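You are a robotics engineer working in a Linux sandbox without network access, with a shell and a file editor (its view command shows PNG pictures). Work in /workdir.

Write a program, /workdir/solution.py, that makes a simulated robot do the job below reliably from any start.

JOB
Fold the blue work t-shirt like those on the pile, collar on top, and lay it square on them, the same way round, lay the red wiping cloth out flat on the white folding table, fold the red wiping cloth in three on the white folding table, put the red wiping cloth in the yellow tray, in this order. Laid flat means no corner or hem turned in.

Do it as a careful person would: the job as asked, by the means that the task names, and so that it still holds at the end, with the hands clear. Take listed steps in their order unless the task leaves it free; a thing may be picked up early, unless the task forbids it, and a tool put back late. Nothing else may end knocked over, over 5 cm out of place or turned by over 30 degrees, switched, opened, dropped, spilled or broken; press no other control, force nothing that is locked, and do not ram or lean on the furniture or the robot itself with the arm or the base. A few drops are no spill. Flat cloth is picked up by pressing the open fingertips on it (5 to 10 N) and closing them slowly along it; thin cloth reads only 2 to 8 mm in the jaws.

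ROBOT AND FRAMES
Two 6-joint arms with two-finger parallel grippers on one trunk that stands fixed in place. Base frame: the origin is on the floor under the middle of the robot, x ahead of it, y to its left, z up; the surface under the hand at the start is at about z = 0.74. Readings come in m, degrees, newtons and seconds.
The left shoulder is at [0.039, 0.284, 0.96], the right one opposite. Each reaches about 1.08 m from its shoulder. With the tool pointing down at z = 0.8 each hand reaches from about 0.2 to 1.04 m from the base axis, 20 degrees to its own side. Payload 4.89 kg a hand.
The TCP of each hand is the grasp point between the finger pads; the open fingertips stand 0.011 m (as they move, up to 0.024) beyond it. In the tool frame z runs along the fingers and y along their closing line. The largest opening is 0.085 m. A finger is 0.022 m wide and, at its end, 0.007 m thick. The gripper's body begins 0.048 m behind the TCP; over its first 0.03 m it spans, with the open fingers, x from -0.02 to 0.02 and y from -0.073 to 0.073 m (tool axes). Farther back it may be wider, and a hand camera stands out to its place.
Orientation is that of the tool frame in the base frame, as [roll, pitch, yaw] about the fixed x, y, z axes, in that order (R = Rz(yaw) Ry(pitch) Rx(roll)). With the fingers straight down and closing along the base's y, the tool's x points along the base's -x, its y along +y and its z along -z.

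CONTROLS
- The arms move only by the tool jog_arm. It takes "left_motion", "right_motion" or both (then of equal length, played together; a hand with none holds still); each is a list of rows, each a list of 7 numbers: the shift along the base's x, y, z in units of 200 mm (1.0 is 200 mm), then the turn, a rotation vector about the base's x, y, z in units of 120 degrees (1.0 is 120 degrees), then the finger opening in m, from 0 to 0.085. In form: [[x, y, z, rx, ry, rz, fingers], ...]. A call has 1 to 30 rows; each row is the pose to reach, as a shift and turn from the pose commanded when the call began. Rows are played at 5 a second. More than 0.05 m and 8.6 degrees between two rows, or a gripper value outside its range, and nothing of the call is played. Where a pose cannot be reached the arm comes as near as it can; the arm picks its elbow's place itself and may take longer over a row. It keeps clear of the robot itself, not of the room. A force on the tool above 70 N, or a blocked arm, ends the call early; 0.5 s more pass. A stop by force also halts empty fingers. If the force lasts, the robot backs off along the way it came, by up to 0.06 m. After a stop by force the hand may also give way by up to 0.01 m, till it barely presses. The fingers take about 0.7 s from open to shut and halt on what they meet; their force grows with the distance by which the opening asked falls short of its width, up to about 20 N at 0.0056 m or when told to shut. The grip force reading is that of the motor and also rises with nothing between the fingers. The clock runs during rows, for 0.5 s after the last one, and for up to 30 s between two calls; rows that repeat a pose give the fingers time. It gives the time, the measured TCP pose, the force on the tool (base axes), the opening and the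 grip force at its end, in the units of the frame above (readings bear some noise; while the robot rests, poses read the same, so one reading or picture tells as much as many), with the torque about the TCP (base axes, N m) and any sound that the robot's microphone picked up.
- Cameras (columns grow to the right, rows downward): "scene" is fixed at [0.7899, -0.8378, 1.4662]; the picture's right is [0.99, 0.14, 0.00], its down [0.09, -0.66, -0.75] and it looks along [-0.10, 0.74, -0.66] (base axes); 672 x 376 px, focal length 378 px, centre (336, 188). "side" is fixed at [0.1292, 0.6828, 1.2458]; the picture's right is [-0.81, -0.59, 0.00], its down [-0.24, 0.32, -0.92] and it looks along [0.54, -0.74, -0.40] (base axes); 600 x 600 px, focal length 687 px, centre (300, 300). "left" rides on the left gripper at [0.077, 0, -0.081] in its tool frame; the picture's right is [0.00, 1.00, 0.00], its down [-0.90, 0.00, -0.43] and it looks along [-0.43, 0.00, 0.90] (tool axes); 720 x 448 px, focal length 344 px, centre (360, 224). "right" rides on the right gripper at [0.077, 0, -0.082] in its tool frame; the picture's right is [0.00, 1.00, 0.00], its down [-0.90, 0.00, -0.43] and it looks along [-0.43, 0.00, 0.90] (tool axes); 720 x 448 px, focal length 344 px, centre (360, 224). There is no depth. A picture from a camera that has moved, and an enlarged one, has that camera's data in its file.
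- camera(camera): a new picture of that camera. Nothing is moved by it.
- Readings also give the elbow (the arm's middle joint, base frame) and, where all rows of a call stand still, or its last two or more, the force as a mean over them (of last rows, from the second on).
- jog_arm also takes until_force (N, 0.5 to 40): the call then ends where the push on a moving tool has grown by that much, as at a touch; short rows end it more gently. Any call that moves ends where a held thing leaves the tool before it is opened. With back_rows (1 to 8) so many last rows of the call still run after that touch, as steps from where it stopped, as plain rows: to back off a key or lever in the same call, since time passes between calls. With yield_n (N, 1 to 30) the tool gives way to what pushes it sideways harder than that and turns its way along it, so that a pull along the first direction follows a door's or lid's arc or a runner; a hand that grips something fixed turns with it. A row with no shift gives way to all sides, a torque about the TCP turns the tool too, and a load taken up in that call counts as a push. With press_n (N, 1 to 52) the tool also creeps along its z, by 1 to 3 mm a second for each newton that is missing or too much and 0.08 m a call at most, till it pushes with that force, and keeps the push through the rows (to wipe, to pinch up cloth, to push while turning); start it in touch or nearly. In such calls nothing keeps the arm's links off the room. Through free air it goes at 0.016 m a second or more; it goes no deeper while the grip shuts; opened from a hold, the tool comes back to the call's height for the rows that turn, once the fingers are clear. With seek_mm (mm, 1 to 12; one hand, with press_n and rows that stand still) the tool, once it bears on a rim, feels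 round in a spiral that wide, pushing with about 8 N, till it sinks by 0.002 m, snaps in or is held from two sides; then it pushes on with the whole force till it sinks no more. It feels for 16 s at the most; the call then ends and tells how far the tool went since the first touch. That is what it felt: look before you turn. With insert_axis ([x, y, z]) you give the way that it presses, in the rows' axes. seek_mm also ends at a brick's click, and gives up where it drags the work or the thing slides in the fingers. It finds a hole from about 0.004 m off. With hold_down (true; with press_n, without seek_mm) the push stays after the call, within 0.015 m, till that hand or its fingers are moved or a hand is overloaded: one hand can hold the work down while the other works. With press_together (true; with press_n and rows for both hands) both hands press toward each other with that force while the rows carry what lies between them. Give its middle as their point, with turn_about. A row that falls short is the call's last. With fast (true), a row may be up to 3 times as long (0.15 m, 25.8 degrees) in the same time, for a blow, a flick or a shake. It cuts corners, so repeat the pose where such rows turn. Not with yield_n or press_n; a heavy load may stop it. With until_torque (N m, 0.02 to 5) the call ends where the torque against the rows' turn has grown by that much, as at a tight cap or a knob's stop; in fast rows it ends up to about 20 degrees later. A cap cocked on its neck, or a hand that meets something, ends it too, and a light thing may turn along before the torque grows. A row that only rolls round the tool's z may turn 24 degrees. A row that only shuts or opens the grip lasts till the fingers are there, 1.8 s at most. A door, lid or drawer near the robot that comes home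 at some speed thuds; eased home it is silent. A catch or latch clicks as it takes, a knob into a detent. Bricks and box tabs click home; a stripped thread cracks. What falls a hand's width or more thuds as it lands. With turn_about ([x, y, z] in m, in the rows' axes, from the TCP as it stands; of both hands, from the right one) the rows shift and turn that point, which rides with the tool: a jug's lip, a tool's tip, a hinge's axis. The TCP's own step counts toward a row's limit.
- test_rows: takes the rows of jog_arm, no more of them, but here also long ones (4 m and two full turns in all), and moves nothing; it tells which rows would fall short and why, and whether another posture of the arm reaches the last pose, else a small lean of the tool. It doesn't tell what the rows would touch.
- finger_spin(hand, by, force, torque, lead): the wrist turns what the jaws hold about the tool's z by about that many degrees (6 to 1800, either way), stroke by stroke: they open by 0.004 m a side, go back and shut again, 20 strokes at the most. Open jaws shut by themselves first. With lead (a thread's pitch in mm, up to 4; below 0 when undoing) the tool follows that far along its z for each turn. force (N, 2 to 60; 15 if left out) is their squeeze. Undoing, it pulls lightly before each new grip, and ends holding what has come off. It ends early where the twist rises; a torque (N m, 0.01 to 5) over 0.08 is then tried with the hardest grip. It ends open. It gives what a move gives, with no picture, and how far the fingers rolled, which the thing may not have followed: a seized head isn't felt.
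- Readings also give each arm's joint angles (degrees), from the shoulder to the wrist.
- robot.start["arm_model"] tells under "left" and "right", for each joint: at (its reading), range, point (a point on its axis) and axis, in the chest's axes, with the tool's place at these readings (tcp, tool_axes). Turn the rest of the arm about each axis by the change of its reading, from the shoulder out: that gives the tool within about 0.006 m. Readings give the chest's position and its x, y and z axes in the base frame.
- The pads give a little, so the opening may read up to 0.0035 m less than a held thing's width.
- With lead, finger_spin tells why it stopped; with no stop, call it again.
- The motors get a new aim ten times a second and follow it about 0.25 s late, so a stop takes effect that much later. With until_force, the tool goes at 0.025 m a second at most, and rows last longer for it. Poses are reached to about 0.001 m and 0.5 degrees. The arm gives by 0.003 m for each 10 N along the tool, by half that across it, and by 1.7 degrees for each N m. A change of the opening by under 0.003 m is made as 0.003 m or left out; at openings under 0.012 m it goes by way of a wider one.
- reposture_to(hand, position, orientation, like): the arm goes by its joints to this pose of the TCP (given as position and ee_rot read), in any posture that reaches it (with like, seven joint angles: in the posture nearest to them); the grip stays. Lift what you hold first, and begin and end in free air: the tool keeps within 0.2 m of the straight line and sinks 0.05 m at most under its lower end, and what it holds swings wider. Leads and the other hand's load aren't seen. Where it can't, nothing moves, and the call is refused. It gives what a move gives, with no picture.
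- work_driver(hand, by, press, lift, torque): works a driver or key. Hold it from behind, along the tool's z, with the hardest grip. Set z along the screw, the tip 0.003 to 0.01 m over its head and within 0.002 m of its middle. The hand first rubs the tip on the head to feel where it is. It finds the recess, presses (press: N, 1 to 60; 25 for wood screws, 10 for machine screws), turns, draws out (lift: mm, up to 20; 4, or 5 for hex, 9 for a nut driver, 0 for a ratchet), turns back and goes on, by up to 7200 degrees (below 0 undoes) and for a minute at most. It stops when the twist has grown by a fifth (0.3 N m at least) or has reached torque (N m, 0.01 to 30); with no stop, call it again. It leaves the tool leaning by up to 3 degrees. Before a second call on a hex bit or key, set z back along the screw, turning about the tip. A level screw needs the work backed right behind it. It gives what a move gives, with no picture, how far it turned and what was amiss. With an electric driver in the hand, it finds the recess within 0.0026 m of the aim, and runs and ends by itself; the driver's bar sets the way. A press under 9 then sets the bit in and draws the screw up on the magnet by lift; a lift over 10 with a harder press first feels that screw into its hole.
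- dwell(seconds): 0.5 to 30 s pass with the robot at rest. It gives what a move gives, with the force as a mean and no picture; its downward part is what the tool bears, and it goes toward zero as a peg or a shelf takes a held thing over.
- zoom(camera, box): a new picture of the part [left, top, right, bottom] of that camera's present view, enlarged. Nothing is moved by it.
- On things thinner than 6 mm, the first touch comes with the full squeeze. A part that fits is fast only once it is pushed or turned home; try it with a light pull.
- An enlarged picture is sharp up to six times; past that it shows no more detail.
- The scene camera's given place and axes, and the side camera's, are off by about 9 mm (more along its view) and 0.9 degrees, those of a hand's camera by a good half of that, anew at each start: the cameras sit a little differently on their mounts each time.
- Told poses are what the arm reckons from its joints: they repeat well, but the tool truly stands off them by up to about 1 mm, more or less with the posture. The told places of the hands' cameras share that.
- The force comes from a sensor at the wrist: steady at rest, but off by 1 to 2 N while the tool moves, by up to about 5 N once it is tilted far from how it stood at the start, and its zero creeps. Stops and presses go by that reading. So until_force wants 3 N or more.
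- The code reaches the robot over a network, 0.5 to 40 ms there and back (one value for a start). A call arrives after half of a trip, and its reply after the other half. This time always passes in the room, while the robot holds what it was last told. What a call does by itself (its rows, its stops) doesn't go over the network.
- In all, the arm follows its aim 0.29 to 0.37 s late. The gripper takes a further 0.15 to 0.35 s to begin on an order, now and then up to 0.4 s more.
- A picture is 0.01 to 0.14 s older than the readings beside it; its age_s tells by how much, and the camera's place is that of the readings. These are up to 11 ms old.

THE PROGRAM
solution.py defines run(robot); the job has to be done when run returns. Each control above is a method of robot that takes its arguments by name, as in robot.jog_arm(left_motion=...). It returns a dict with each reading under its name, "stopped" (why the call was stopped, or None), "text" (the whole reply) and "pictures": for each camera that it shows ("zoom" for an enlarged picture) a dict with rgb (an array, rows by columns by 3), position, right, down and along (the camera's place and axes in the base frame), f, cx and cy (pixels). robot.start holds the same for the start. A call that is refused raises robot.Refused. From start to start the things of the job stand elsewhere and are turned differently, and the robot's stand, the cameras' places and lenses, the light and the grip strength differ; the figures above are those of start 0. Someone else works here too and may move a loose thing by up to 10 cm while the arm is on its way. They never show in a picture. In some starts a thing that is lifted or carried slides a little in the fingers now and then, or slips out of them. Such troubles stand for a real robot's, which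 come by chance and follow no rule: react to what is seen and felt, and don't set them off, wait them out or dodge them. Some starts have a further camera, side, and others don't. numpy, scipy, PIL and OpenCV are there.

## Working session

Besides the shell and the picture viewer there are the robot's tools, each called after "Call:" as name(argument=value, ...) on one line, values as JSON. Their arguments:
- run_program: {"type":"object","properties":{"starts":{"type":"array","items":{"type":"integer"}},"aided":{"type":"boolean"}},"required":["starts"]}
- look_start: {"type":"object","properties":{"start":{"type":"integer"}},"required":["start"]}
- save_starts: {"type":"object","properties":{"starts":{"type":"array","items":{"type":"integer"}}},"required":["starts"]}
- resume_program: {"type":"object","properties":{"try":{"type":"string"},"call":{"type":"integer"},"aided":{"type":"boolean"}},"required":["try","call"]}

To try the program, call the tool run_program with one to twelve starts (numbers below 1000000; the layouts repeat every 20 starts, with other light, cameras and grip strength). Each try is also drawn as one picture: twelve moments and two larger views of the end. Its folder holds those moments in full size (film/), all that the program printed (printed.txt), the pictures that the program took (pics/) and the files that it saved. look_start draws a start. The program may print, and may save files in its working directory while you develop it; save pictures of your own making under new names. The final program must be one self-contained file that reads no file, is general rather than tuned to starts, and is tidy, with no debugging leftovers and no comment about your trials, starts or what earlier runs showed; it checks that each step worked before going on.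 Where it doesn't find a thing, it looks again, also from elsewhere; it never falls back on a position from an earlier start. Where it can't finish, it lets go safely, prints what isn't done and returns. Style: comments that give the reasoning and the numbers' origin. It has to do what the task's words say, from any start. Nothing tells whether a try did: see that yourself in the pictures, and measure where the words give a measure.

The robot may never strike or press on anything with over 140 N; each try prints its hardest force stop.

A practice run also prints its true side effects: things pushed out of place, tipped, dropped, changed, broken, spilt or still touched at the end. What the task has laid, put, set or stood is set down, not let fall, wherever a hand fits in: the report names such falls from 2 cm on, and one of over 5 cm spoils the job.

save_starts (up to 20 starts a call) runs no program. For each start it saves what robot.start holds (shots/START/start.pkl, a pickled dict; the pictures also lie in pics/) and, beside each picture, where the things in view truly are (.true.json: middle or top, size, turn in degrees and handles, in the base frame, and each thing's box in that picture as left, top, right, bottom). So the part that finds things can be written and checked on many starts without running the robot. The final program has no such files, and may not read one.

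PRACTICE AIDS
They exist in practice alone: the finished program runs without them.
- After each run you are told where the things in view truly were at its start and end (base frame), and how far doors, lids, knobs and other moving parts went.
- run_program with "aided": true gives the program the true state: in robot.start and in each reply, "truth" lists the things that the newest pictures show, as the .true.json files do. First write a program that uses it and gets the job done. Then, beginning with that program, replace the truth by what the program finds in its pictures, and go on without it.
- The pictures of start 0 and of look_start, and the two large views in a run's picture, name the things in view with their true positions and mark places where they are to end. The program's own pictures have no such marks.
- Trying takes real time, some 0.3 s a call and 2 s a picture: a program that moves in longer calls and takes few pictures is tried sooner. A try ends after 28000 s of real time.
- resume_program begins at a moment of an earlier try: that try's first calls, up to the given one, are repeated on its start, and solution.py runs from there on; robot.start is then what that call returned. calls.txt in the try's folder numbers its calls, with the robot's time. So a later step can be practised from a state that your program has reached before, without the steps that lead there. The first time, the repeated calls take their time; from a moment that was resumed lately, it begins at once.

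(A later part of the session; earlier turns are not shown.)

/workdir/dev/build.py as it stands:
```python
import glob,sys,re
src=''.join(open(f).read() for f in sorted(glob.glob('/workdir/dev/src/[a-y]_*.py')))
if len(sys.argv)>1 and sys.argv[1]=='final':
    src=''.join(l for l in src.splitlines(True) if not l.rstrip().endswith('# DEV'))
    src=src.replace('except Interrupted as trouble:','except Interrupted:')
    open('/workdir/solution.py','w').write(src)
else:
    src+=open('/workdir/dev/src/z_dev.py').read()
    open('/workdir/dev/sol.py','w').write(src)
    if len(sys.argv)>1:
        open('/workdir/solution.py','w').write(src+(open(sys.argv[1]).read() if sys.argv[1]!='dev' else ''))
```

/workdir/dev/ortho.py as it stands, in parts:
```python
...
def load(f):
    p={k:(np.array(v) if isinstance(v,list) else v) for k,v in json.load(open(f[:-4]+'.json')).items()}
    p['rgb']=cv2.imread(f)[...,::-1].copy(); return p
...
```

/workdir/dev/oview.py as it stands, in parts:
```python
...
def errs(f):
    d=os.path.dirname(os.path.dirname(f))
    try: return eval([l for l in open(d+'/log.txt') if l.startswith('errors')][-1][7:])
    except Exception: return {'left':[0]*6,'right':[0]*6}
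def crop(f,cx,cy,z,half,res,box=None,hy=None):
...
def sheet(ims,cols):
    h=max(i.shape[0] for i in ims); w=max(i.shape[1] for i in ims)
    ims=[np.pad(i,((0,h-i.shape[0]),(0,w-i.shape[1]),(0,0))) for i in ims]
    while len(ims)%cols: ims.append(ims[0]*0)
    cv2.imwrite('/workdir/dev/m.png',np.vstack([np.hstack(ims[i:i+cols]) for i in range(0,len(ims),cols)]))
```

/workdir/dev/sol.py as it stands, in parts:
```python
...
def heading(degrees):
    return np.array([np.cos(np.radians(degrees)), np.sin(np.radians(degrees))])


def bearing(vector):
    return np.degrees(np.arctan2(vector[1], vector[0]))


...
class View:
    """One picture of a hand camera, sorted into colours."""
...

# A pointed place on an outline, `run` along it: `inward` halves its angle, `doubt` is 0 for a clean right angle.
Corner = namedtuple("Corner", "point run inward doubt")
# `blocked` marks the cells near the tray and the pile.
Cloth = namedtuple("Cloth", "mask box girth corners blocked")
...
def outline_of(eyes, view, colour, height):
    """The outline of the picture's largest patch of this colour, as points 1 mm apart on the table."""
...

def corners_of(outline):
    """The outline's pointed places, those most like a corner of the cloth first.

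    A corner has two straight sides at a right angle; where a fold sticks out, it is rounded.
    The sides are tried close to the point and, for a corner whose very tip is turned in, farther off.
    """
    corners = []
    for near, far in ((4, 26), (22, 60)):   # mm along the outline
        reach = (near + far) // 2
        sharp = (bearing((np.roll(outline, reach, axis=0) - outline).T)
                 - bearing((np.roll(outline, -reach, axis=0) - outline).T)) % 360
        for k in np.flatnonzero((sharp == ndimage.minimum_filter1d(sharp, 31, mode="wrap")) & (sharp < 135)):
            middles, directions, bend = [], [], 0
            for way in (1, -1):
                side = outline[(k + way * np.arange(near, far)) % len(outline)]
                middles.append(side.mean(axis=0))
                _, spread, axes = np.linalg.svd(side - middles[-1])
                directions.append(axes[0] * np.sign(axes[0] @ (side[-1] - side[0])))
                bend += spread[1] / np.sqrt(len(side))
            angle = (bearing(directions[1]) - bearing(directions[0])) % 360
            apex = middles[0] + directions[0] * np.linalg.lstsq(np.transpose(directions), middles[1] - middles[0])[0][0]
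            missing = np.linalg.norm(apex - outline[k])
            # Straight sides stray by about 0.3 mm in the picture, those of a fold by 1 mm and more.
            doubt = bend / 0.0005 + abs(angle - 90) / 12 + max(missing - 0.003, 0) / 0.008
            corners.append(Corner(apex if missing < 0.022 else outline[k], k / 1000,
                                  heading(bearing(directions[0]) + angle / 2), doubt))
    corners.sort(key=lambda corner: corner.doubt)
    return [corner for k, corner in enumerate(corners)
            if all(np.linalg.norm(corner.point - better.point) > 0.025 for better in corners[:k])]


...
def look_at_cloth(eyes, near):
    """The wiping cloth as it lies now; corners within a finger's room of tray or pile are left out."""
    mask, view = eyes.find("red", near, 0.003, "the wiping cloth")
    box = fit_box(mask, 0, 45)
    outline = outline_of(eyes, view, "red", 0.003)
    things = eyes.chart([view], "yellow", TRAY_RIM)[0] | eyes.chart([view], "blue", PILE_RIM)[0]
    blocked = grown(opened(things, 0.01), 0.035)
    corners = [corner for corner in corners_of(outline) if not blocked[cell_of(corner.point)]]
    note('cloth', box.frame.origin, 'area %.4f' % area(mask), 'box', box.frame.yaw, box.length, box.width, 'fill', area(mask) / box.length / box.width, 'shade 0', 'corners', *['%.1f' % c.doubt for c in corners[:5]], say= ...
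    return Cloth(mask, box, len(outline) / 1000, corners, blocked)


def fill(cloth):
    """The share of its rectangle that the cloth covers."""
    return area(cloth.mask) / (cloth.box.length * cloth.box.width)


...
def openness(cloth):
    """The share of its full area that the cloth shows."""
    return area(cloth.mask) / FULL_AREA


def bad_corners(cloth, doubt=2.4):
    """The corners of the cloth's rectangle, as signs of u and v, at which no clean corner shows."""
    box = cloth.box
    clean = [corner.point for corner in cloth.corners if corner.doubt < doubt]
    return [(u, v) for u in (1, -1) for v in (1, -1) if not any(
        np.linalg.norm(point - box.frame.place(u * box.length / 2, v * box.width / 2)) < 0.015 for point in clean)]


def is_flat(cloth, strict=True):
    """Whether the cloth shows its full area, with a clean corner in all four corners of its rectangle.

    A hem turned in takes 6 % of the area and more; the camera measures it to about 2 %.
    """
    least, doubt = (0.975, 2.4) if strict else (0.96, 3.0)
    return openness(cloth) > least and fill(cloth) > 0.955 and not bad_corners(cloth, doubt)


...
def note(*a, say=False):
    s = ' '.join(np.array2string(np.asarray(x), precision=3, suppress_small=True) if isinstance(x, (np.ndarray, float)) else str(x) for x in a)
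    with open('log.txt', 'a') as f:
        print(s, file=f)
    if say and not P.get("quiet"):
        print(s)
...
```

View /workdir/dev/m.png

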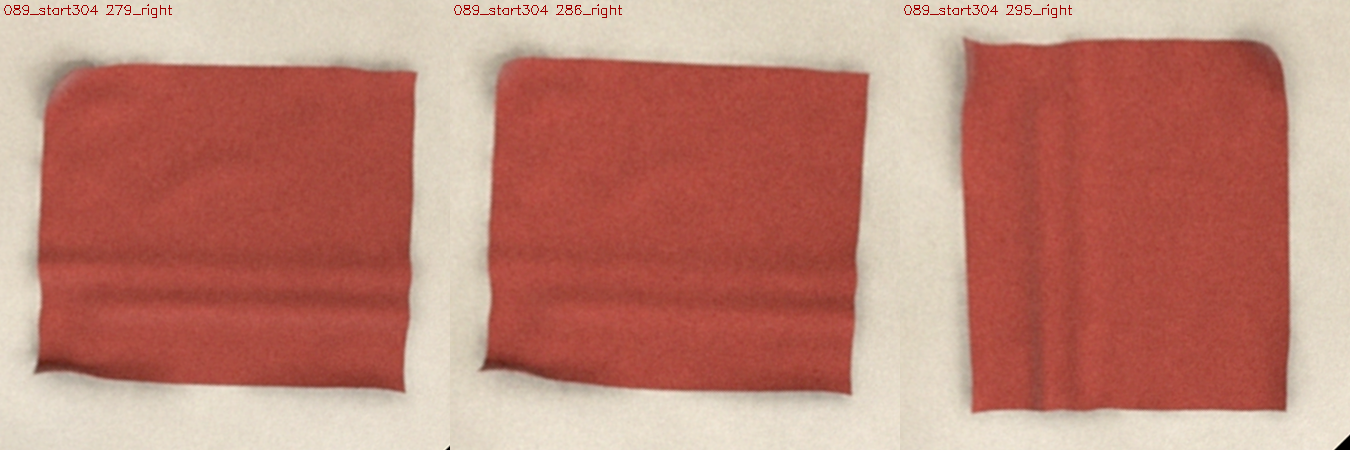

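```bash
cd /workdir/dev; cat > t_tip.py <<'EOF'
import sys,glob,re,pickle; sys.path.insert(0,'/workdir/dev')
from oview import *
import sol
from multiprocessing import Pool
class E: pass
def tips(o):
    """for each corner of the min-area rectangle: how far the tip is short of where its sides meet"""
    out=[]
    for c in cv2.boxPoints(cv2.minAreaRect(o.astype('f4'))):
        k=np.argmin(np.linalg.norm(o-c,axis=1)); mids=[];dirs=[]
        for way in (1,-1):
            s=o[(k+way*np.arange(25,65))%len(o)]; mids.append(s.mean(0)); dirs.append(np.linalg.svd(s-mids[-1])[2][0])
        apex=mids[0]+dirs[0]*np.linalg.lstsq(np.transpose(dirs),mids[1]-mids[0])[0][0]
        out.append((np.linalg.norm(o-apex,axis=1).min()*(1 if cv2.pointPolygonTest(o.astype('f4'),tuple(map(float,apex)),False)<0 else -1),o[k]))
    return out
def one(d):
    got=[f for f in sorted(glob.glob(d+'/pics/*right.png')) if abs(load(f)['position'][2]-1.28)<0.004 and not f.endswith('000_right.png')]
    if not got: return []
    e=E(); e.error={h:np.array(x) for h,x in errs(got[0]).items()}
    res=[]
    for f in got:
        o=sol.outline_of(e,sol.View('right',load(f)),'red',0.003)
        if o is None or len(o)<10: continue
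        A=cv2.contourArea(o.astype('f4'))
        if A<0.072 or A>0.08: continue
        cs=sol.corners_of(o)
        res.append((f,A,[c.doubt for c in cs[:4]],tips(o)))
    return res
if __name__=='__main__':
    ds=sorted(sum((glob.glob('/workdir/runs/%s_*'%r) for r in sys.argv[1:]),[]))
    R=dict(zip(ds,Pool(8).map(one,ds))); pickle.dump(R,open('tips.pkl','wb'))
    for d,r in R.items():
        print(d[-12:],' '.join('%d/%.1f/%d'%(A*1e4,max(db),round(1000*max(t[0] for t in tp))) for f,A,db,tp in r[-7:]))
EOF
nproc; time python3 t_tip.py 084 087 088 089
```

```text
2
084_start212 754/2.0/8 756/1.7/7
084_start213 745/1.0/3 744/1.4/3
084_start214 757/2.4/8 751/2.7/9 751/2.6/10 753/2.5/8 754/2.7/10 754/1.3/2 751/1.5/2
084_start215 739/2.1/4 738/1.9/6
084_start216 735/4.8/7 746/1.0/4 745/1.2/3
084_start217 747/5.5/20 745/3.2/9 743/3.0/8 745/2.8/8 753/1.7/7 752/1.8/5 753/2.3/6
084_start218 749/1.3/4 750/1.7/4
084_start219 750/1.3/7 747/1.4/5
084_start223 754/1.4/3
084_start224 742/1.3/3 747/1.2/4 744/1.4/4
084_start227 728/3.7/2 730/6.4/1 745/4.4/6 743/4.6/4 753/1.2/4 757/1.3/6
084_start230 760/3.0/12 734/4.3/1 746/2.3/6 746/2.6/6 747/1.8/5 758/1.9/1 760/1.6/4
087_start240 739/1.9/5 752/3.9/7 752/2.2/5 750/4.5/9
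087_start241 742/3.7/17 743/3.2/16 744/3.2/16 744/3.6/16 735/3.9/27 745/1.9/7 746/2.0/4
087_start242 738/1.2/5 750/2.2/5 749/2.6/4
087_start243 740/2.2/4 751/1.7/4 744/2.0/4
087_start247 734/1.1/6 741/1.1/5 743/1.1/5
087_start248 744/2.1/4 744/1.4/5
087_start249 746/1.8/6 742/2.1/7 745/2.2/6
087_start250 741/1.1/3 739/1.2/3
087_start251 730/2.8/15 735/3.0/15 738/2.8/15 739/1.7/1 738/1.9/2
087_start252 757/1.4/4
087_start254 752/3.1/9 750/2.4/6 752/2.8/9 752/2.5/6 753/2.7/9 745/1.2/2 739/1.3/2
087_start255 760/5.1/15 733/3.3/6 755/3.2/10 754/3.4/9 755/3.8/8 762/2.3/11 758/3.0/14
088_start212 723/2.3/4 722/2.7/3 754/1.9/3 752/1.3/4
088_start216 735/1.4/3 739/1.5/3 738/1.4/5
088_start217 736/2.0/4 751/1.7/4 747/2.1/3
088_start218 753/1.0/5 756/0.9/5
088_start219 735/1.7/6 734/1.1/3 747/0.6/2 748/1.0/3
088_start227 755/3.2/17 755/3.3/17 756/3.0/16 729/1.6/6 729/1.7/6 753/1.5/4 749/2.0/4
088_start230 742/0.9/5 739/0.9/4
088_start242 739/2.3/5 735/2.2/5
088_start247 741/1.0/3 744/1.2/4
088_start248 759/1.1/4 757/1.4/4
088_start250 734/3.1/11 733/4.1/12 740/2.0/5 733/2.2/4
088_start252 736/2.5/1 746/4.7/15 747/3.8/17 748/3.4/18 752/3.2/17 744/1.8/4 739/1.6/5
089_start300 741/1.5/4 757/1.4/3 755/1.4/4
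089_start301 734/2.8/5 739/2.2/5 741/2.7/3 746/2.0/4 747/1.8/4 741/1.9/4
089_start302 739/2.0/3 741/1.8/3
089_start303 744/0.9/5 747/1.4/5
089_start304 751/3.8/12 757/3.8/20 738/3.0/14 736/3.1/12 737/3.1/14 750/1.8/11 748/2.4/10
089_start305 749/1.1/3 748/1.3/4
089_start306 727/2.6/18 732/1.1/10 746/1.2/7 745/1.2/6
089_start307 742/1.2/3 742/1.0/3
089_start308 737/1.7/4 745/1.4/3 748/1.4/3
089_start309 749/1.6/4 747/1.6/3
089_start310 747/1.9/3 745/2.2/3
089_start311 739/1.7/4 740/1.8/4
real	0m39.422s
user	1m10.379s
sys	0m6.189s
```

```bash
cd /workdir/dev; python3 - <<'EOF'
def edit(path, *pairs):
    s = open(path).read()
    for a, b in pairs:
        assert s.count(a) == 1, (path, s.count(a), a)
        s = s.replace(a, b)
    open(path, 'w').write(s)
edit('src/d_cloth.py',
('''# A pointed place on an outline, `run` along it: `inward` halves its angle, `doubt` is 0 for a clean right angle.
Corner = namedtuple("Corner", "point run inward doubt")
''', '''# A pointed place on an outline, `run` along it: `inward` halves its angle, `doubt` is 0 for a clean right angle,
# and `blunt` is how much of its tip is missing.
Corner = namedtuple("Corner", "point run inward doubt blunt")
'''),
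('''def corners_of(outline):
''', '''def sides_of(outline, k, near, far):
    """Lines through the outline from `near` to `far` mm to either side of its k-th point.

    Returns where they meet, their bearings from there, and how far the outline strays from them.
    """
    middles, directions, bend = [], [], 0
    for way in (1, -1):
        side = outline[(k + way * np.arange(near, far)) % len(outline)]
        middles.append(side.mean(axis=0))
        _, spread, axes = np.linalg.svd(side - middles[-1])
        directions.append(axes[0] * np.sign(axes[0] @ (side[-1] - side[0])))
        bend += spread[1] / np.sqrt(len(side))
    apex = middles[0] + directions[0] * np.linalg.lstsq(np.transpose(directions), middles[1] - middles[0])[0][0]
    return apex, [bearing(direction) for direction in directions], bend


def corners_of(outline):
'''),
('''            middles, directions, bend = [], [], 0
            for way in (1, -1):
                side = outline[(k + way * np.arange(near, far)) % len(outline)]
                middles.append(side.mean(axis=0))
                _, spread, axes = np.linalg.svd(side - middles[-1])
                directions.append(axes[0] * np.sign(axes[0] @ (side[-1] - side[0])))
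                bend += spread[1] / np.sqrt(len(side))
            angle = (bearing(directions[1]) - bearing(directions[0])) % 360
            apex = middles[0] + directions[0] * np.linalg.lstsq(np.transpose(directions), middles[1] - middles[0])[0][0]
            missing''', '''            apex, (first, second), bend = sides_of(outline, k, near, far)
            angle = (second - first) % 360
            missing'''),
('''            corners.append(Corner(apex if missing < 0.022 else outline[k], k / 1000,
                                  heading(bearing(directions[0]) + angle / 2), doubt))
''', '''            blunt = np.linalg.norm(outline - sides_of(outline, k, 25, 65)[0], axis=1).min()
            corners.append(Corner(apex if missing < 0.022 else outline[k], k / 1000,
                                  heading(first + angle / 2), doubt, blunt))
'''),
('''def bad_corners(cloth, doubt=2.4):
    """The corners of the cloth's rectangle, as signs of u and v, at which no clean corner shows."""
    box = cloth.box
    clean = [corner.point for corner in cloth.corners if corner.doubt < doubt]
''', '''def bad_corners(cloth, strict=True):
    """The corners of the cloth's rectangle, as signs of u and v, at which no clean corner shows."""
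    box = cloth.box
    # Blur and wavy hems take up to 7 mm off a tip that lies flat; a curled tip lacks more.
    doubt, blunt = (2.4, 0.0085) if strict else (3.0, 0.012)
    clean = [corner.point for corner in cloth.corners if corner.doubt < doubt and corner.blunt < blunt]
'''),
('''    least, doubt = (0.975, 2.4) if strict else (0.96, 3.0)
    return openness(cloth) > least and fill(cloth) > 0.955 and not bad_corners(cloth, doubt)
''', '''    return openness(cloth) > (0.975 if strict else 0.96) and fill(cloth) > 0.955 and not bad_corners(cloth, strict)
'''),
("*['%.1f' % c.doubt for c in corners[:5]], say=True)", "*['%.1f' % c.doubt for c in corners[:5]], say=True); note('blunt', *['%.0f' % (1000 * c.blunt) for c in corners[:4]])"),
)
EOF
python3 build.py; python3 - <<'EOF'
import sys,pickle; sys.path.insert(0,'/workdir/dev')
from oview import *
import sol
class E: pass
R=pickle.load(open('tips.pkl','rb')); ims=[]; rows=[]
for d,r in R.items():
    for f,A,db,tp in r:
        if max(db)<2.4 and A>0.0735:
            e=E(); e.error={h:np.array(x) for h,x in errs(f).items()}
            o=sol.outline_of(e,sol.View('right',load(f)),'red',0.003); cs=sol.corners_of(o)[:4]
            c=max(cs,key=lambda c:c.blunt); rows.append((c.blunt,f,c.point))
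rows.sort(key=lambda r:-r[0]); print(len(rows),[round(1000*r[0],1) for r in rows])
for b,f,p in rows[:24]:
    im=crop(f,p[0],p[1],0.743,0.06,0.0006); cv2.putText(im,'%.1f'%(1000*b),(3,190),0,0.6,(255,0,0),2); ims.append(im)
sheet(ims,8)
EOF
```

```text
107 [np.float64(11.2), np.float64(10.9), np.float64(7.3), np.float64(7.2), np.float64(7.2), np.float64(7.0), np.float64(6.9), np.float64(6.7), np.float64(6.5), np.float64(6.4), np.float64(6.2), np.float64(6.0), np.float64(5.9), np.float64(5.7), np.float64(5.6), np.float64(5.5), np.float64(5.4), np.float64(5.3), np.float64(5.3), np.float64(5.1), np.float64(5.1), np.float64(5.1), np.float64(5.1), np.float64(5.0), np.float64(4.9), np.float64(4.8), np.float64(4.8), np.float64(4.8), np.float64(4.8), np.float64(4.6), np.float64(4.6), np.float64(4.5), np.float64(4.5), np.float64(4.5), np.float64(4.5), np.float64(4.5), np.float64(4.5), np.float64(4.4), np.float64(4.3), np.float64(4.2), np.float64(4.2), np.float64(4.2), np.float64(4.2), np.float64(4.2), np.float64(4.2), np.float64(4.1), np.float64(4.1), np.float64(4.1), np.float64(4.0), np.float64(4.0), np.float64(4.0), np.float64(4.0), np.float64(4.0), np.float64(4.0), np.float64(4.0), np.float64(3.9), np.float64(3.9), np.float64(3.9), np.float64(3.9), np.float64(3.9), np.float64(3.9), np.float64(3.9), np.float64(3.8), np.float64(3.8), np.float64(3.8), np.float64(3.7), np.float64(3.7), np.float64(3.7), np.float64(3.6), np.float64(3.6), np.float64(3.5), np.float64(3.5), np.float64(3.5), np.float64(3.5), np.float64(3.4), np.float64(3.4), np.float64(3.4), np.float64(3.4), np.float64(3.4), np.float64(3.4), np.float64(3.3), np.float64(3.3), np.float64(3.3), np.float64(3.3), np.float64(3.3), np.float64(3.3), np.float64(3.2), np.float64(3.2), np.float64(3.2), np.float64(3.2), np.float64(3.2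), np.float64(3.2), np.float64(3.1), np.float64(3.1), np.float64(3.1), np.float64(3.0), np.float64(3.0), np.float64(2.8), np.float64(2.7), np.float64(2.6), np.float64(2.2), np.float64(2.1), np.float64(2.1), np.float64(2.1), np.float64(2.0), np.float64(1.8), np.float64(1.2)]
```

View /workdir/dev/m.png

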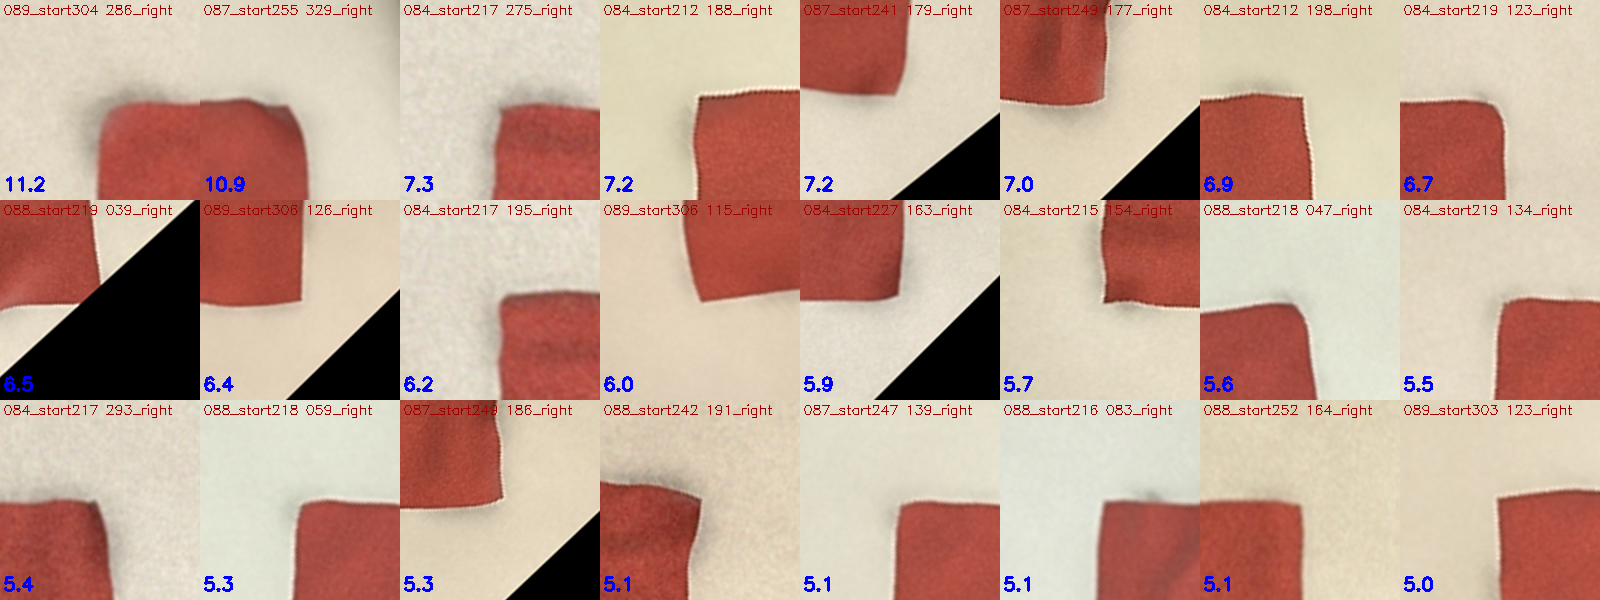

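```bash
cd /workdir/dev; python3 build.py final; awk 'length>120{print FNR": "length}' ../solution.py; python3 build.py dev
```

```text
(no output)
```

Call:
run_program(starts=[312,313,314,315,316,317,318,319,324,327,332,335], aided=false)

```text
start 312: the program ran to its end; ended at 340 s after 143 calls; force stops 0; side effects: none; picture: runs/090_start312/film.png
truly, at the start (base frame, m): blue work t-shirt middle [0.718, 0.21, 0.742], its own corners (two of the hem, then the upper outer ends) [[0.351, 0.459, 0.742], [0.351, -0.039, 0.742], [0.9, -0.152, 0.741], [0.9, 0.572, 0.741]], the middle of its top edge [1.032, 0.21, 0.742], 100% lying open; red wiping cloth middle [0.582, -0.16, 0.757], its own corners [[0.522, -0.105, 0.741], [0.476, -0.196, 0.741], [0.714, -0.207, 0.773], [0.578, -0.05, 0.741]], 33% lying open; white folding table top [0.705, 0.212, 0.74], turned 90.0 degrees; wiper tray top [0.855, -0.295, 0.744], turned -90.0 degrees; yellow tray middle [0.855, -0.295, 0.755], turned -90.0 degrees; green plug middle [0.461, -0.528, 0.747], turned 90.0 degrees; green lead middle [0.571, -0.56, 0.743]; green plug middle [0.461, -0.592, 0.747], turned 90.0 degrees
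truly, at the end (base frame, m): blue work t-shirt middle [0.52, 0.659, 0.792], its own corners (two of the hem, then the upper outer ends) [[0.674, 0.766, 0.793], [0.678, 0.618, 0.786], [0.6, 0.636, 0.789], [0.605, 0.63, 0.806]], the middle of its top edge [0.698, 0.645, 0.781], 28% lying open; red wiping cloth middle [0.854, -0.294, 0.746], its own corners [[0.986, -0.249, 0.747], [0.724, -0.243, 0.75], [0.721, -0.353, 0.745], [0.986, -0.355, 0.745]], 38% lying open; white folding table top [0.705, 0.212, 0.74], turned 90.0 degrees; wiper tray top [0.853, -0.297, 0.744], turned -90.0 degrees; folded blue t-shirt middle [0.543, 0.648, 0.769], turned -90.0 degrees; folded blue t-shirt middle [0.548, 0.653, 0.75], turned -92.0 degrees

start 313: the program ran to its end; ended at 1394 s after 646 calls; force stops 0; side effects: none; picture: runs/090_start313/film.png
truly, at the start (base frame, m): blue work t-shirt middle [0.568, 0.11, 0.742], its own corners (two of the hem, then the upper outer ends) [[0.201, 0.359, 0.742], [0.201, -0.139, 0.742], [0.751, -0.252, 0.741], [0.75, 0.472, 0.741]], the middle of its top edge [0.881, 0.11, 0.742], 100% lying open; red wiping cloth middle [0.433, -0.259, 0.756], its own corners [[0.372, -0.206, 0.741], [0.326, -0.296, 0.741], [0.564, -0.299, 0.741], [0.429, -0.152, 0.741]], 34% lying open; white folding table top [0.555, 0.113, 0.74], turned 90.0 degrees; wiper tray top [0.774, -0.465, 0.744], turned -177.0 degrees; yellow tray middle [0.774, -0.465, 0.755], turned -177.0 degrees
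truly, at the end (base frame, m): blue work t-shirt middle [0.358, 0.545, 0.792], its own corners (two of the hem, then the upper outer ends) [[0.487, 0.599, 0.793], [0.511, 0.491, 0.788], [0.43, 0.53, 0.784], [0.447, 0.537, 0.802]], the middle of its top edge [0.538, 0.544, 0.781], 28% lying open; red wiping cloth middle [0.783, -0.466, 0.747], its own corners [[0.714, -0.337, 0.749], [0.738, -0.593, 0.76], [0.837, -0.595, 0.749], [0.819, -0.34, 0.75]], 38% lying open; white folding table top [0.555, 0.113, 0.74], turned 90.0 degrees; wiper tray top [0.775, -0.466, 0.744], turned -176.0 degrees; folded blue t-shirt middle [0.379, 0.539, 0.769], turned -90.0 degrees; folded blue t-shirt middle [0.383, 0.544, 0.75], turned -92.0 degrees; yellow tray middle [0.775, -0.466, 0.755], turned -176.0 degrees

start 314: the program ran to its end; ended at 281 s after 121 calls; force stops 0; side effects: none; picture: runs/090_start314/film.png
truly, at the start (base frame, m): blue work t-shirt middle [0.718, 0.16, 0.742], its own corners (two of the hem, then the upper outer ends) [[0.351, 0.409, 0.742], [0.351, -0.089, 0.742], [0.9, -0.202, 0.741], [0.9, 0.522, 0.741]], the middle of its top edge [1.032, 0.16, 0.742], 100% lying open; red wiping cloth middle [0.583, -0.21, 0.756], its own corners [[0.522, -0.156, 0.741], [0.476, -0.246, 0.741], [0.714, -0.249, 0.741], [0.579, -0.102, 0.741]], 34% lying open; white folding table top [0.705, 0.162, 0.74], turned 90.0 degrees; wiper tray top [0.883, -0.418, 0.744], turned 87.0 degrees; yellow tray middle [0.883, -0.418, 0.755], turned 87.0 degrees; green lead middle [0.571, -0.61, 0.743]; green plug middle [0.461, -0.578, 0.747], turned 90.0 degrees; folded blue t-shirt middle [0.555, 0.613, 0.769], turned -89.0 degrees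; folded blue t-shirt middle [0.56, 0.619, 0.75], turned -92.0 degrees; green plug middle [0.461, -0.642, 0.747], turned 90.0 degrees
truly, at the end (base frame, m): blue work t-shirt middle [0.531, 0.614, 0.793], its own corners (two of the hem, then the upper outer ends) [[0.676, 0.68, 0.789], [0.671, 0.578, 0.79], [0.601, 0.6, 0.786], [0.618, 0.619, 0.798]], the middle of its top edge [0.711, 0.608, 0.781], 28% lying open; red wiping cloth middle [0.875, -0.409, 0.747], its own corners [[0.735, -0.459, 0.745], [0.996, -0.471, 0.747], [1.003, -0.369, 0.752], [0.745, -0.365, 0.752]], 37% lying open; white folding table top [0.705, 0.162, 0.74], turned 90.0 degrees; wiper tray top [0.874, -0.42, 0.744], turned 86.0 degrees; folded blue t-shirt middle [0.556, 0.607, 0.769], turned -90.0 degrees; folded blue t-shirt middle [0.561, 0.613, 0.75], turned -92.0 degrees

start 315: the program ran to its end; ended at 478 s after 202 calls; force stops 0; side effects: none; picture: runs/090_start315/film.png
truly, at the start (base frame, m): blue work t-shirt middle [0.668, 0.21, 0.742], its own corners (two of the hem, then the upper outer ends) [[0.301, 0.459, 0.742], [0.301, -0.039, 0.742], [0.85, -0.152, 0.741], [0.85, 0.572, 0.741]], the middle of its top edge [0.982, 0.21, 0.742], 100% lying open; red wiping cloth middle [0.533, -0.16, 0.756], its own corners [[0.472, -0.106, 0.741], [0.426, -0.196, 0.741], [0.664, -0.199, 0.741], [0.529, -0.052, 0.741]], 34% lying open; white folding table top [0.655, 0.212, 0.74], turned 90.0 degrees; wiper tray top [0.847, -0.373, 0.744], turned 18.0 degrees
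truly, at the end (base frame, m): blue work t-shirt middle [0.497, 0.662, 0.792], its own corners (two of the hem, then the upper outer ends) [[0.65, 0.747, 0.787], [0.631, 0.626, 0.803], [0.575, 0.662, 0.785], [0.59, 0.643, 0.797]], the middle of its top edge [0.674, 0.658, 0.781], 28% lying open; red wiping cloth middle [0.848, -0.377, 0.747], its own corners [[0.752, -0.275, 0.754], [0.838, -0.522, 0.745], [0.936, -0.482, 0.757], [0.843, -0.244, 0.753]], 39% lying open; white folding table top [0.655, 0.212, 0.74], turned 90.0 degrees; wiper tray top [0.845, -0.375, 0.744], turned 19.0 degrees; folded blue t-shirt middle [0.518, 0.654, 0.769], turned -89.0 degrees; folded blue t-shirt middle [0.524, 0.659, 0.75], turned -91.0 degrees

start 316: the program ran to its end; ended at 359 s after 152 calls; force stops 0; side effects: none; picture: runs/090_start316/film.png
truly, at the start (base frame, m): blue work t-shirt middle [0.618, 0.06, 0.742], its own corners (two of the hem, then the upper outer ends) [[0.251, 0.309, 0.742], [0.251, -0.189, 0.742], [0.801, -0.302, 0.741], [0.8, 0.422, 0.741]], the middle of its top edge [0.931, 0.06, 0.742], 100% lying open; red wiping cloth middle [0.482, -0.31, 0.757], its own corners [[0.422, -0.255, 0.741], [0.376, -0.346, 0.741], [0.614, -0.357, 0.773], [0.478, -0.2, 0.741]], 33% lying open; white folding table top [0.605, 0.063, 0.74], turned 90.0 degrees; wiper tray top [0.755, -0.445, 0.744], turned -90.0 degrees; yellow tray middle [0.755, -0.445, 0.755], turned -90.0 degrees
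truly, at the end (base frame, m): blue work t-shirt middle [0.411, 0.485, 0.792], its own corners (two of the hem, then the upper outer ends) [[0.569, 0.59, 0.786], [0.545, 0.438, 0.796], [0.49, 0.502, 0.784], [0.489, 0.449, 0.801]], the middle of its top edge [0.59, 0.497, 0.781], 28% lying open; red wiping cloth middle [0.747, -0.438, 0.749], its own corners [[0.872, -0.397, 0.746], [0.617, -0.39, 0.751], [0.617, -0.5, 0.745], [0.879, -0.483, 0.745]], 36% lying open; white folding table top [0.605, 0.063, 0.74], turned 90.0 degrees; wiper tray top [0.754, -0.446, 0.744], turned -91.0 degrees; folded blue t-shirt middle [0.431, 0.481, 0.769], turned -90.0 degrees; folded blue t-shirt middle [0.436, 0.484, 0.75], turned -92.0 degrees; yellow tray middle [0.754, -0.446, 0.755], turned -91.0 degrees

start 317: the program ran to its end; ended at 308 s after 131 calls; force stops 0; side effects: none; picture: runs/090_start317/film.png
truly, at the start (base frame, m): blue work t-shirt middle [0.668, 0.16, 0.742], its own corners (two of the hem, then the upper outer ends) [[0.301, 0.409, 0.742], [0.301, -0.089, 0.742], [0.85, -0.202, 0.741], [0.85, 0.522, 0.741]], the middle of its top edge [0.982, 0.16, 0.742], 100% lying open; red wiping cloth middle [0.532, -0.21, 0.757], its own corners [[0.472, -0.155, 0.741], [0.426, -0.246, 0.741], [0.664, -0.257, 0.773], [0.528, -0.1, 0.741]], 33% lying open; white folding table top [0.655, 0.162, 0.74], turned 90.0 degrees; wiper tray top [0.805, -0.345, 0.744], turned -90.0 degrees
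truly, at the end (base frame, m): blue work t-shirt middle [0.489, 0.584, 0.792], its own corners (two of the hem, then the upper outer ends) [[0.628, 0.645, 0.785], [0.637, 0.562, 0.79], [0.575, 0.581, 0.785], [0.57, 0.555, 0.801]], the middle of its top edge [0.666, 0.603, 0.781], 28% lying open; red wiping cloth middle [0.802, -0.341, 0.747], its own corners [[0.933, -0.295, 0.747], [0.671, -0.297, 0.746], [0.669, -0.405, 0.745], [0.932, -0.397, 0.745]], 37% lying open; white folding table top [0.655, 0.162, 0.74], turned 90.0 degrees; wiper tray top [0.805, -0.347, 0.744], turned -90.0 degrees; folded blue t-shirt middle [0.51, 0.579, 0.769], turned -86.0 degrees; folded blue t-shirt middle [0.515, 0.584, 0.75], turned -89.0 degrees

start 318: the program ran to its end; ended at 712 s after 316 calls; force stops 0; side effects: none; picture: runs/090_start318/film.png
truly, at the start (base frame, m): blue work t-shirt middle [0.618, 0.16, 0.742], its own corners (two of the hem, then the upper outer ends) [[0.251, 0.409, 0.742], [0.251, -0.089, 0.742], [0.8, -0.202, 0.741], [0.8, 0.522, 0.741]], the middle of its top edge [0.932, 0.16, 0.742], 100% lying open; red wiping cloth middle [0.482, -0.21, 0.757], its own corners [[0.422, -0.155, 0.741], [0.376, -0.246, 0.741], [0.614, -0.257, 0.773], [0.478, -0.1, 0.741]], 33% lying open; white folding table top [0.605, 0.162, 0.74], turned 90.0 degrees; wiper tray top [0.755, -0.345, 0.744], turned -90.0 degrees; yellow tray middle [0.755, -0.345, 0.755], turned -90.0 degrees
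truly, at the end (base frame, m): blue work t-shirt middle [0.428, 0.604, 0.791], its own corners (two of the hem, then the upper outer ends) [[0.57, 0.659, 0.786], [0.567, 0.567, 0.792], [0.52, 0.642, 0.799], [0.5, 0.561, 0.793]], the middle of its top edge [0.608, 0.616, 0.781], 28% lying open; red wiping cloth middle [0.756, -0.332, 0.747], its own corners [[0.893, -0.377, 0.75], [0.646, -0.386, 0.745], [0.62, -0.297, 0.746], [0.868, -0.271, 0.76]], 38% lying open; white folding table top [0.605, 0.162, 0.74], turned 90.0 degrees; wiper tray top [0.755, -0.347, 0.744], turned -90.0 degrees; folded blue t-shirt middle [0.45, 0.599, 0.769], turned -88.0 degrees; folded blue t-shirt middle [0.456, 0.604, 0.75], turned -91.0 degrees; yellow tray middle [0.755, -0.347, 0.755], turned -90.0 degrees

start 319: the program ran to its end; ended at 346 s after 145 calls; force stops 0; side effects: none; picture: runs/090_start319/film.png
truly, at the start (base frame, m): blue work t-shirt middle [0.568, 0.11, 0.742], its own corners (two of the hem, then the upper outer ends) [[0.201, 0.359, 0.742], [0.201, -0.139, 0.742], [0.75, -0.252, 0.741], [0.75, 0.472, 0.741]], the middle of its top edge [0.882, 0.11, 0.742], 100% lying open; red wiping cloth middle [0.432, -0.26, 0.757], its own corners [[0.372, -0.205, 0.741], [0.326, -0.296, 0.741], [0.564, -0.307, 0.773], [0.428, -0.15, 0.741]], 33% lying open; white folding table top [0.555, 0.112, 0.74], turned 90.0 degrees; wiper tray top [0.705, -0.395, 0.744], turned -90.0 degrees; yellow tray middle [0.705, -0.395, 0.755], turned -90.0 degrees
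truly, at the end (base frame, m): blue work t-shirt middle [0.351, 0.562, 0.792], its own corners (two of the hem, then the upper outer ends) [[0.494, 0.624, 0.789], [0.503, 0.528, 0.79], [0.428, 0.572, 0.797], [0.44, 0.548, 0.804]], the middle of its top edge [0.529, 0.558, 0.781], 29% lying open; red wiping cloth middle [0.71, -0.379, 0.748], its own corners [[0.578, -0.432, 0.745], [0.841, -0.434, 0.745], [0.841, -0.341, 0.761], [0.581, -0.333, 0.752]], 38% lying open; white folding table top [0.555, 0.112, 0.74], turned 90.0 degrees; wiper tray top [0.706, -0.397, 0.744], turned -90.0 degrees; folded blue t-shirt middle [0.371, 0.552, 0.769], turned -89.0 degrees; folded blue t-shirt middle [0.377, 0.557, 0.75], turned -92.0 degrees; yellow tray middle [0.706, -0.397, 0.755], turned -90.0 degrees

start 324: the program ran to its end; ended at 562 s after 250 calls; force stops 0; side effects: none; picture: runs/090_start324/film.png
truly, at the start (base frame, m): blue work t-shirt middle [0.618, 0.16, 0.742], its own corners (two of the hem, then the upper outer ends) [[0.251, 0.409, 0.742], [0.251, -0.089, 0.742], [0.8, -0.202, 0.741], [0.8, 0.522, 0.741]], the middle of its top edge [0.932, 0.16, 0.742], 100% lying open; red wiping cloth middle [0.482, -0.21, 0.757], its own corners [[0.422, -0.155, 0.741], [0.376, -0.246, 0.741], [0.614, -0.257, 0.773], [0.478, -0.1, 0.741]], 33% lying open; white folding table top [0.605, 0.162, 0.74], turned 90.0 degrees; wiper tray top [0.755, -0.345, 0.744], turned -90.0 degrees; yellow tray middle [0.755, -0.345, 0.755], turned -90.0 degrees
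truly, at the end (base frame, m): blue work t-shirt middle [0.417, 0.609, 0.792], its own corners (two of the hem, then the upper outer ends) [[0.554, 0.648, 0.787], [0.572, 0.563, 0.784], [0.497, 0.614, 0.785], [0.502, 0.584, 0.806]], the middle of its top edge [0.595, 0.599, 0.781], 28% lying open; red wiping cloth middle [0.751, -0.341, 0.748], its own corners [[0.622, -0.295, 0.75], [0.876, -0.29, 0.752], [0.883, -0.405, 0.745], [0.628, -0.364, 0.745]], 36% lying open; white folding table top [0.605, 0.162, 0.74], turned 90.0 degrees; wiper tray top [0.756, -0.345, 0.744], turned -90.0 degrees; folded blue t-shirt middle [0.441, 0.607, 0.769], turned -89.0 degrees; folded blue t-shirt middle [0.446, 0.61, 0.75], turned -92.0 degrees; yellow tray middle [0.756, -0.345, 0.755], turned -90.0 degrees

start 327: the program ran to its end; ended at 361 s after 152 calls; force stops 0; side effects: none; picture: runs/090_start327/film.png
truly, at the start (base frame, m): blue work t-shirt middle [0.618, 0.21, 0.742], its own corners (two of the hem, then the upper outer ends) [[0.251, 0.459, 0.742], [0.251, -0.039, 0.742], [0.8, -0.152, 0.741], [0.8, 0.572, 0.741]], the middle of its top edge [0.932, 0.21, 0.742], 100% lying open; red wiping cloth middle [0.482, -0.16, 0.757], its own corners [[0.422, -0.105, 0.741], [0.376, -0.196, 0.741], [0.614, -0.207, 0.773], [0.478, -0.05, 0.741]], 33% lying open; white folding table top [0.605, 0.212, 0.74], turned 90.0 degrees; wiper tray top [0.755, -0.295, 0.744], turned -90.0 degrees; yellow tray middle [0.755, -0.295, 0.755], turned -90.0 degrees
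truly, at the end (base frame, m): blue work t-shirt middle [0.41, 0.65, 0.791], its own corners (two of the hem, then the upper outer ends) [[0.552, 0.742, 0.787], [0.569, 0.611, 0.785], [0.489, 0.632, 0.784], [0.5, 0.658, 0.799]], the middle of its top edge [0.589, 0.667, 0.781], 29% lying open; red wiping cloth middle [0.756, -0.283, 0.747], its own corners [[0.885, -0.232, 0.748], [0.626, -0.241, 0.749], [0.628, -0.351, 0.745], [0.892, -0.332, 0.745]], 39% lying open; white folding table top [0.605, 0.212, 0.74], turned 90.0 degrees; wiper tray top [0.755, -0.295, 0.744], turned -90.0 degrees; folded blue t-shirt middle [0.435, 0.647, 0.769], turned -83.0 degrees; folded blue t-shirt middle [0.439, 0.649, 0.75], turned -86.0 degrees; yellow tray middle [0.755, -0.295, 0.755], turned -90.0 degrees

start 332: the program ran to its end; ended at 315 s after 130 calls; force stops 0; side effects: none; picture: runs/090_start332/film.png
truly, at the start (base frame, m): blue work t-shirt middle [0.718, 0.21, 0.742], its own corners (two of the hem, then the upper outer ends) [[0.351, 0.459, 0.742], [0.351, -0.039, 0.742], [0.901, -0.152, 0.741], [0.9, 0.572, 0.741]], the middle of its top edge [1.031, 0.21, 0.742], 100% lying open; red wiping cloth middle [0.582, -0.16, 0.757], its own corners [[0.522, -0.105, 0.741], [0.476, -0.195, 0.741], [0.714, -0.207, 0.773], [0.578, -0.049, 0.741]], 33% lying open; white folding table top [0.705, 0.213, 0.74], turned 90.0 degrees; wiper tray top [0.855, -0.295, 0.744], turned -90.0 degrees; yellow tray middle [0.855, -0.295, 0.755], turned -90.0 degrees; green lead middle [0.571, -0.56, 0.743]; green plug middle [0.461, -0.528, 0.747], turned 90.0 degrees; folded blue t-shirt middle [0.539, 0.655, 0.769], turned -90.0 degrees
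truly, at the end (base frame, m): blue work t-shirt middle [0.519, 0.65, 0.791], its own corners (two of the hem, then the upper outer ends) [[0.671, 0.692, 0.788], [0.664, 0.616, 0.795], [0.596, 0.661, 0.785], [0.583, 0.586, 0.8]], the middle of its top edge [0.698, 0.649, 0.781], 27% lying open; red wiping cloth middle [0.858, -0.288, 0.747], its own corners [[0.732, -0.357, 0.745], [0.995, -0.337, 0.745], [0.981, -0.236, 0.757], [0.723, -0.247, 0.746]], 38% lying open; white folding table top [0.705, 0.213, 0.74], turned 90.0 degrees; wiper tray top [0.854, -0.297, 0.744], turned -90.0 degrees; folded blue t-shirt middle [0.542, 0.646, 0.769], turned -90.0 degrees; folded blue t-shirt middle [0.548, 0.651, 0.75], turned -92.0 degrees

start 335: the program ran to its end; ended at 815 s after 369 calls; force stops 0; side effects: none; picture: runs/090_start335/film.png
truly, at the start (base frame, m): blue work t-shirt middle [0.668, 0.21, 0.742], its own corners (two of the hem, then the upper outer ends) [[0.301, 0.459, 0.742], [0.301, -0.039, 0.742], [0.851, -0.152, 0.741], [0.85, 0.572, 0.741]], the middle of its top edge [0.981, 0.21, 0.742], 100% lying open; red wiping cloth middle [0.533, -0.159, 0.756], its own corners [[0.472, -0.106, 0.741], [0.426, -0.196, 0.741], [0.664, -0.199, 0.741], [0.529, -0.052, 0.741]], 34% lying open; white folding table top [0.655, 0.213, 0.74], turned 90.0 degrees; wiper tray top [0.847, -0.373, 0.744], turned 18.0 degrees; yellow tray middle [0.847, -0.373, 0.755], turned 18.0 degrees; green lead middle [0.521, -0.56, 0.743]; green plug middle [0.411, -0.528, 0.747], turned 90.0 degrees
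truly, at the end (base frame, m): blue work t-shirt middle [0.496, 0.65, 0.792], its own corners (two of the hem, then the upper outer ends) [[0.625, 0.713, 0.79], [0.661, 0.581, 0.787], [0.584, 0.637, 0.788], [0.564, 0.672, 0.796]], the middle of its top edge [0.675, 0.655, 0.781], 29% lying open; red wiping cloth middle [0.849, -0.361, 0.748], its own corners [[0.754, -0.251, 0.745], [0.836, -0.502, 0.745], [0.93, -0.466, 0.759], [0.863, -0.22, 0.748]], 38% lying open; white folding table top [0.655, 0.213, 0.74], turned 90.0 degrees; wiper tray top [0.846, -0.374, 0.744], turned 19.0 degrees; folded blue t-shirt middle [0.521, 0.652, 0.769], turned -86.0 degrees; folded blue t-shirt middle [0.525, 0.653, 0.75], turned -89.0 degrees
Stopped: the wiping cloth doesn't come open
tidy_cloth:1408
Not done: fold the wiping cloth in three
Not done: put the wiping cloth in the tray
```

```bash
cd /workdir; python3 dev/cl.py runs/090_* | cut -c1-1200; for d in runs/090_*; do echo $d $(grep -h '^pleat\|^square' $d/log.txt | tr '\n' ' ' | cut -c1-200) $(cat $d/printed.txt); done; grep -n 'gaps' runs/090_start335/log.txt
```

```text
start312 240 316 L+19 441 L-20 679 S 747c1.1 R83 746c1.2 283f96 283f96 g8/7 g7/7 266f95
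start313 249 L-16 524 S 682 S 747c3.9 S 747c3.7 L+17 749c4.3 S 755c3.9 S 756c4.6 S 757c4.1 B-1 757c4.4 L-17 681 S 763c4.7 S 763c4.7 S 762c5.0 B-1 764c4.9 L-17 702 S 764c5.0 S 763c4.4 S 762c5.1 B-1 765c4.2 <flip> L+17 655 S 660 S 662 L+20 673 S 676 S 676 S 676 L-18 765c4.7 S 768c5.9 S 768c5.1 S 768c5.3 B1 773c6.0 L+18 653 S 758c6.7 S 756c6.5 S 758c6.2 B1 764c5.3 B-1 769c5.1 L-18 753c4.7 S 769c6.6 S 768c6.5 S 759c6.8 B1 777c4.3 B-1 778c2.9 <turn> R87 776c4.1 L-21 679 S 701 S 691 S 691 L+21 604 S 696 S 691 S 692 L-21 604 S 692 S 674 S 676 <flip> L-20 596 S 609 S 610 L+21 671 S 745c3.3 S 740c2.7 S 741c3.5 B1 752c3.2 L-21 710 S 743c3.2 S 738c2.9 S 739c3.3 B1 757c2.2 R86 752c2.9 290f96 291f96 g9/7 g7/6 273f96
start314 248 L-17 716 S 749c1.8 R-14 749c2.4 286f98 285f97 g6/7 g6/6 265f94
start315 243 L-17 590 S 725 S 735c3.1 S 735c2.3 L+17 740c2.0 S 743c2.9 S 744c1.8 S 743c2.5 B1 748c3.0 L-18 693 S 755c2.5 S 753c2.3 S 753c2.3 282f96 282f96 g6/5 g5/5 265f95
start316 245 329 L+19 405 L-21 667 S 759c2.3 S 763c1.6 R89 764c1.8 290f97 290f96 g7/12 g6/5 263f92
start317 240 430 L+23 732c1.2 S 756c0.9 R83 756c1.4 284f96 285f97 g7/8 g6/7 264f96
start318 240 343 L+23 514 S 724 S 723 S 732c4.2 L-21 676 S 743c1.4 S 746c1.6 S 745c1.6 L+20 691 S 723 S 730c3.6 S 730c3.5 <flip> L+20 512 S 520 S 523 L-21 660 S 674 S 672 S 670 L+20 669 S 736c1.9 S 734c1.6 S 750c2.0 R-85 738c2.0 R-5 745c2.2 286f96 285f96 g7/7 g6/5 268f94
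start319 243 310 L+14 393 L-20 684 S 754c1.4 R-85 754c1.4 289f96 289f96 g8/5 g6/5 263f94
start324 244 548 L-15 753c3.4 S 764c3.9 S 766c3.2 S 767c3.7 L+18 691 S 719 S 713 S 715 L-18 719 S 723 S 720 S 721 <flip> L-18 501 S 505 S 504 L+19 683 S 762c1.2 R-9 760c1.4 284f97 283f97 g7/7 g7/7 260f90
start327 242 342 L+20 493 L-21 686 S 756c1.1 R82 753c1.3 290f96 290f96 g8/7 g7/7 272f95
start332 241 351 L-15 745c2.2 S 755c1.9 R-11 749c2.1 286f97 286f97 g8/13 g7/6 270f95
start335 247 L-17 586 S 663 S 751c3.0 S 752c2.2 R-6 749c2.1 287f97 287f97 g7/15 g6/5 252f87 !again r0! !empty! 253f87 !again r0! !empty! 253f87 <hang> !again r0! !empty! 263f91 !again r0! !empty! 263f91 !again r0! !empty! 264f90 <hang> !again r0! !empty! 264f91 !again r0! !empty! 264f90 <hang> !again r0! !empty! 264f91 !again r0! !empty! 264f90 <hang> !again r0! !empty! 264f90 !again r0! !empty! 264f91 <hang> !again r0! !empty! 266f91 !again r0! !empty! 266f91 <hang> !again r0! !empty! 265f91 !again r0! !empty! 266f91 <hang> !again r0! !empty! 266f91
runs/090_start312 pleat 0.10483855 square 0.013
runs/090_start313 pleat 0.06289154 square 0.01
runs/090_start314 pleat 0.09642255 square 0.008
runs/090_start315 pleat 0.08905226 square 0.011
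runs/090_start316 pleat 0.09398162 square 0.008
runs/090_start317 pleat 0.09612924 square 0.009
runs/090_start318 pleat 0.077512026 square 0.01
runs/090_start319 pleat 0.11343378 square 0.008
runs/090_start324 pleat 0.069775045 square 0.012
runs/090_start327 pleat 0.08036178 square 0.011
runs/090_start332 pleat 0.12168175 square 0.008
runs/090_start335 pleat 0.08667791 square 0.019 Stopped: the wiping cloth doesn't come open tidy_cloth:1408 Not done: fold the wiping cloth in three Not done: put the wiping cloth in the tray
143:gaps 0.007 0.015
145:gaps 0.006 0.005
```

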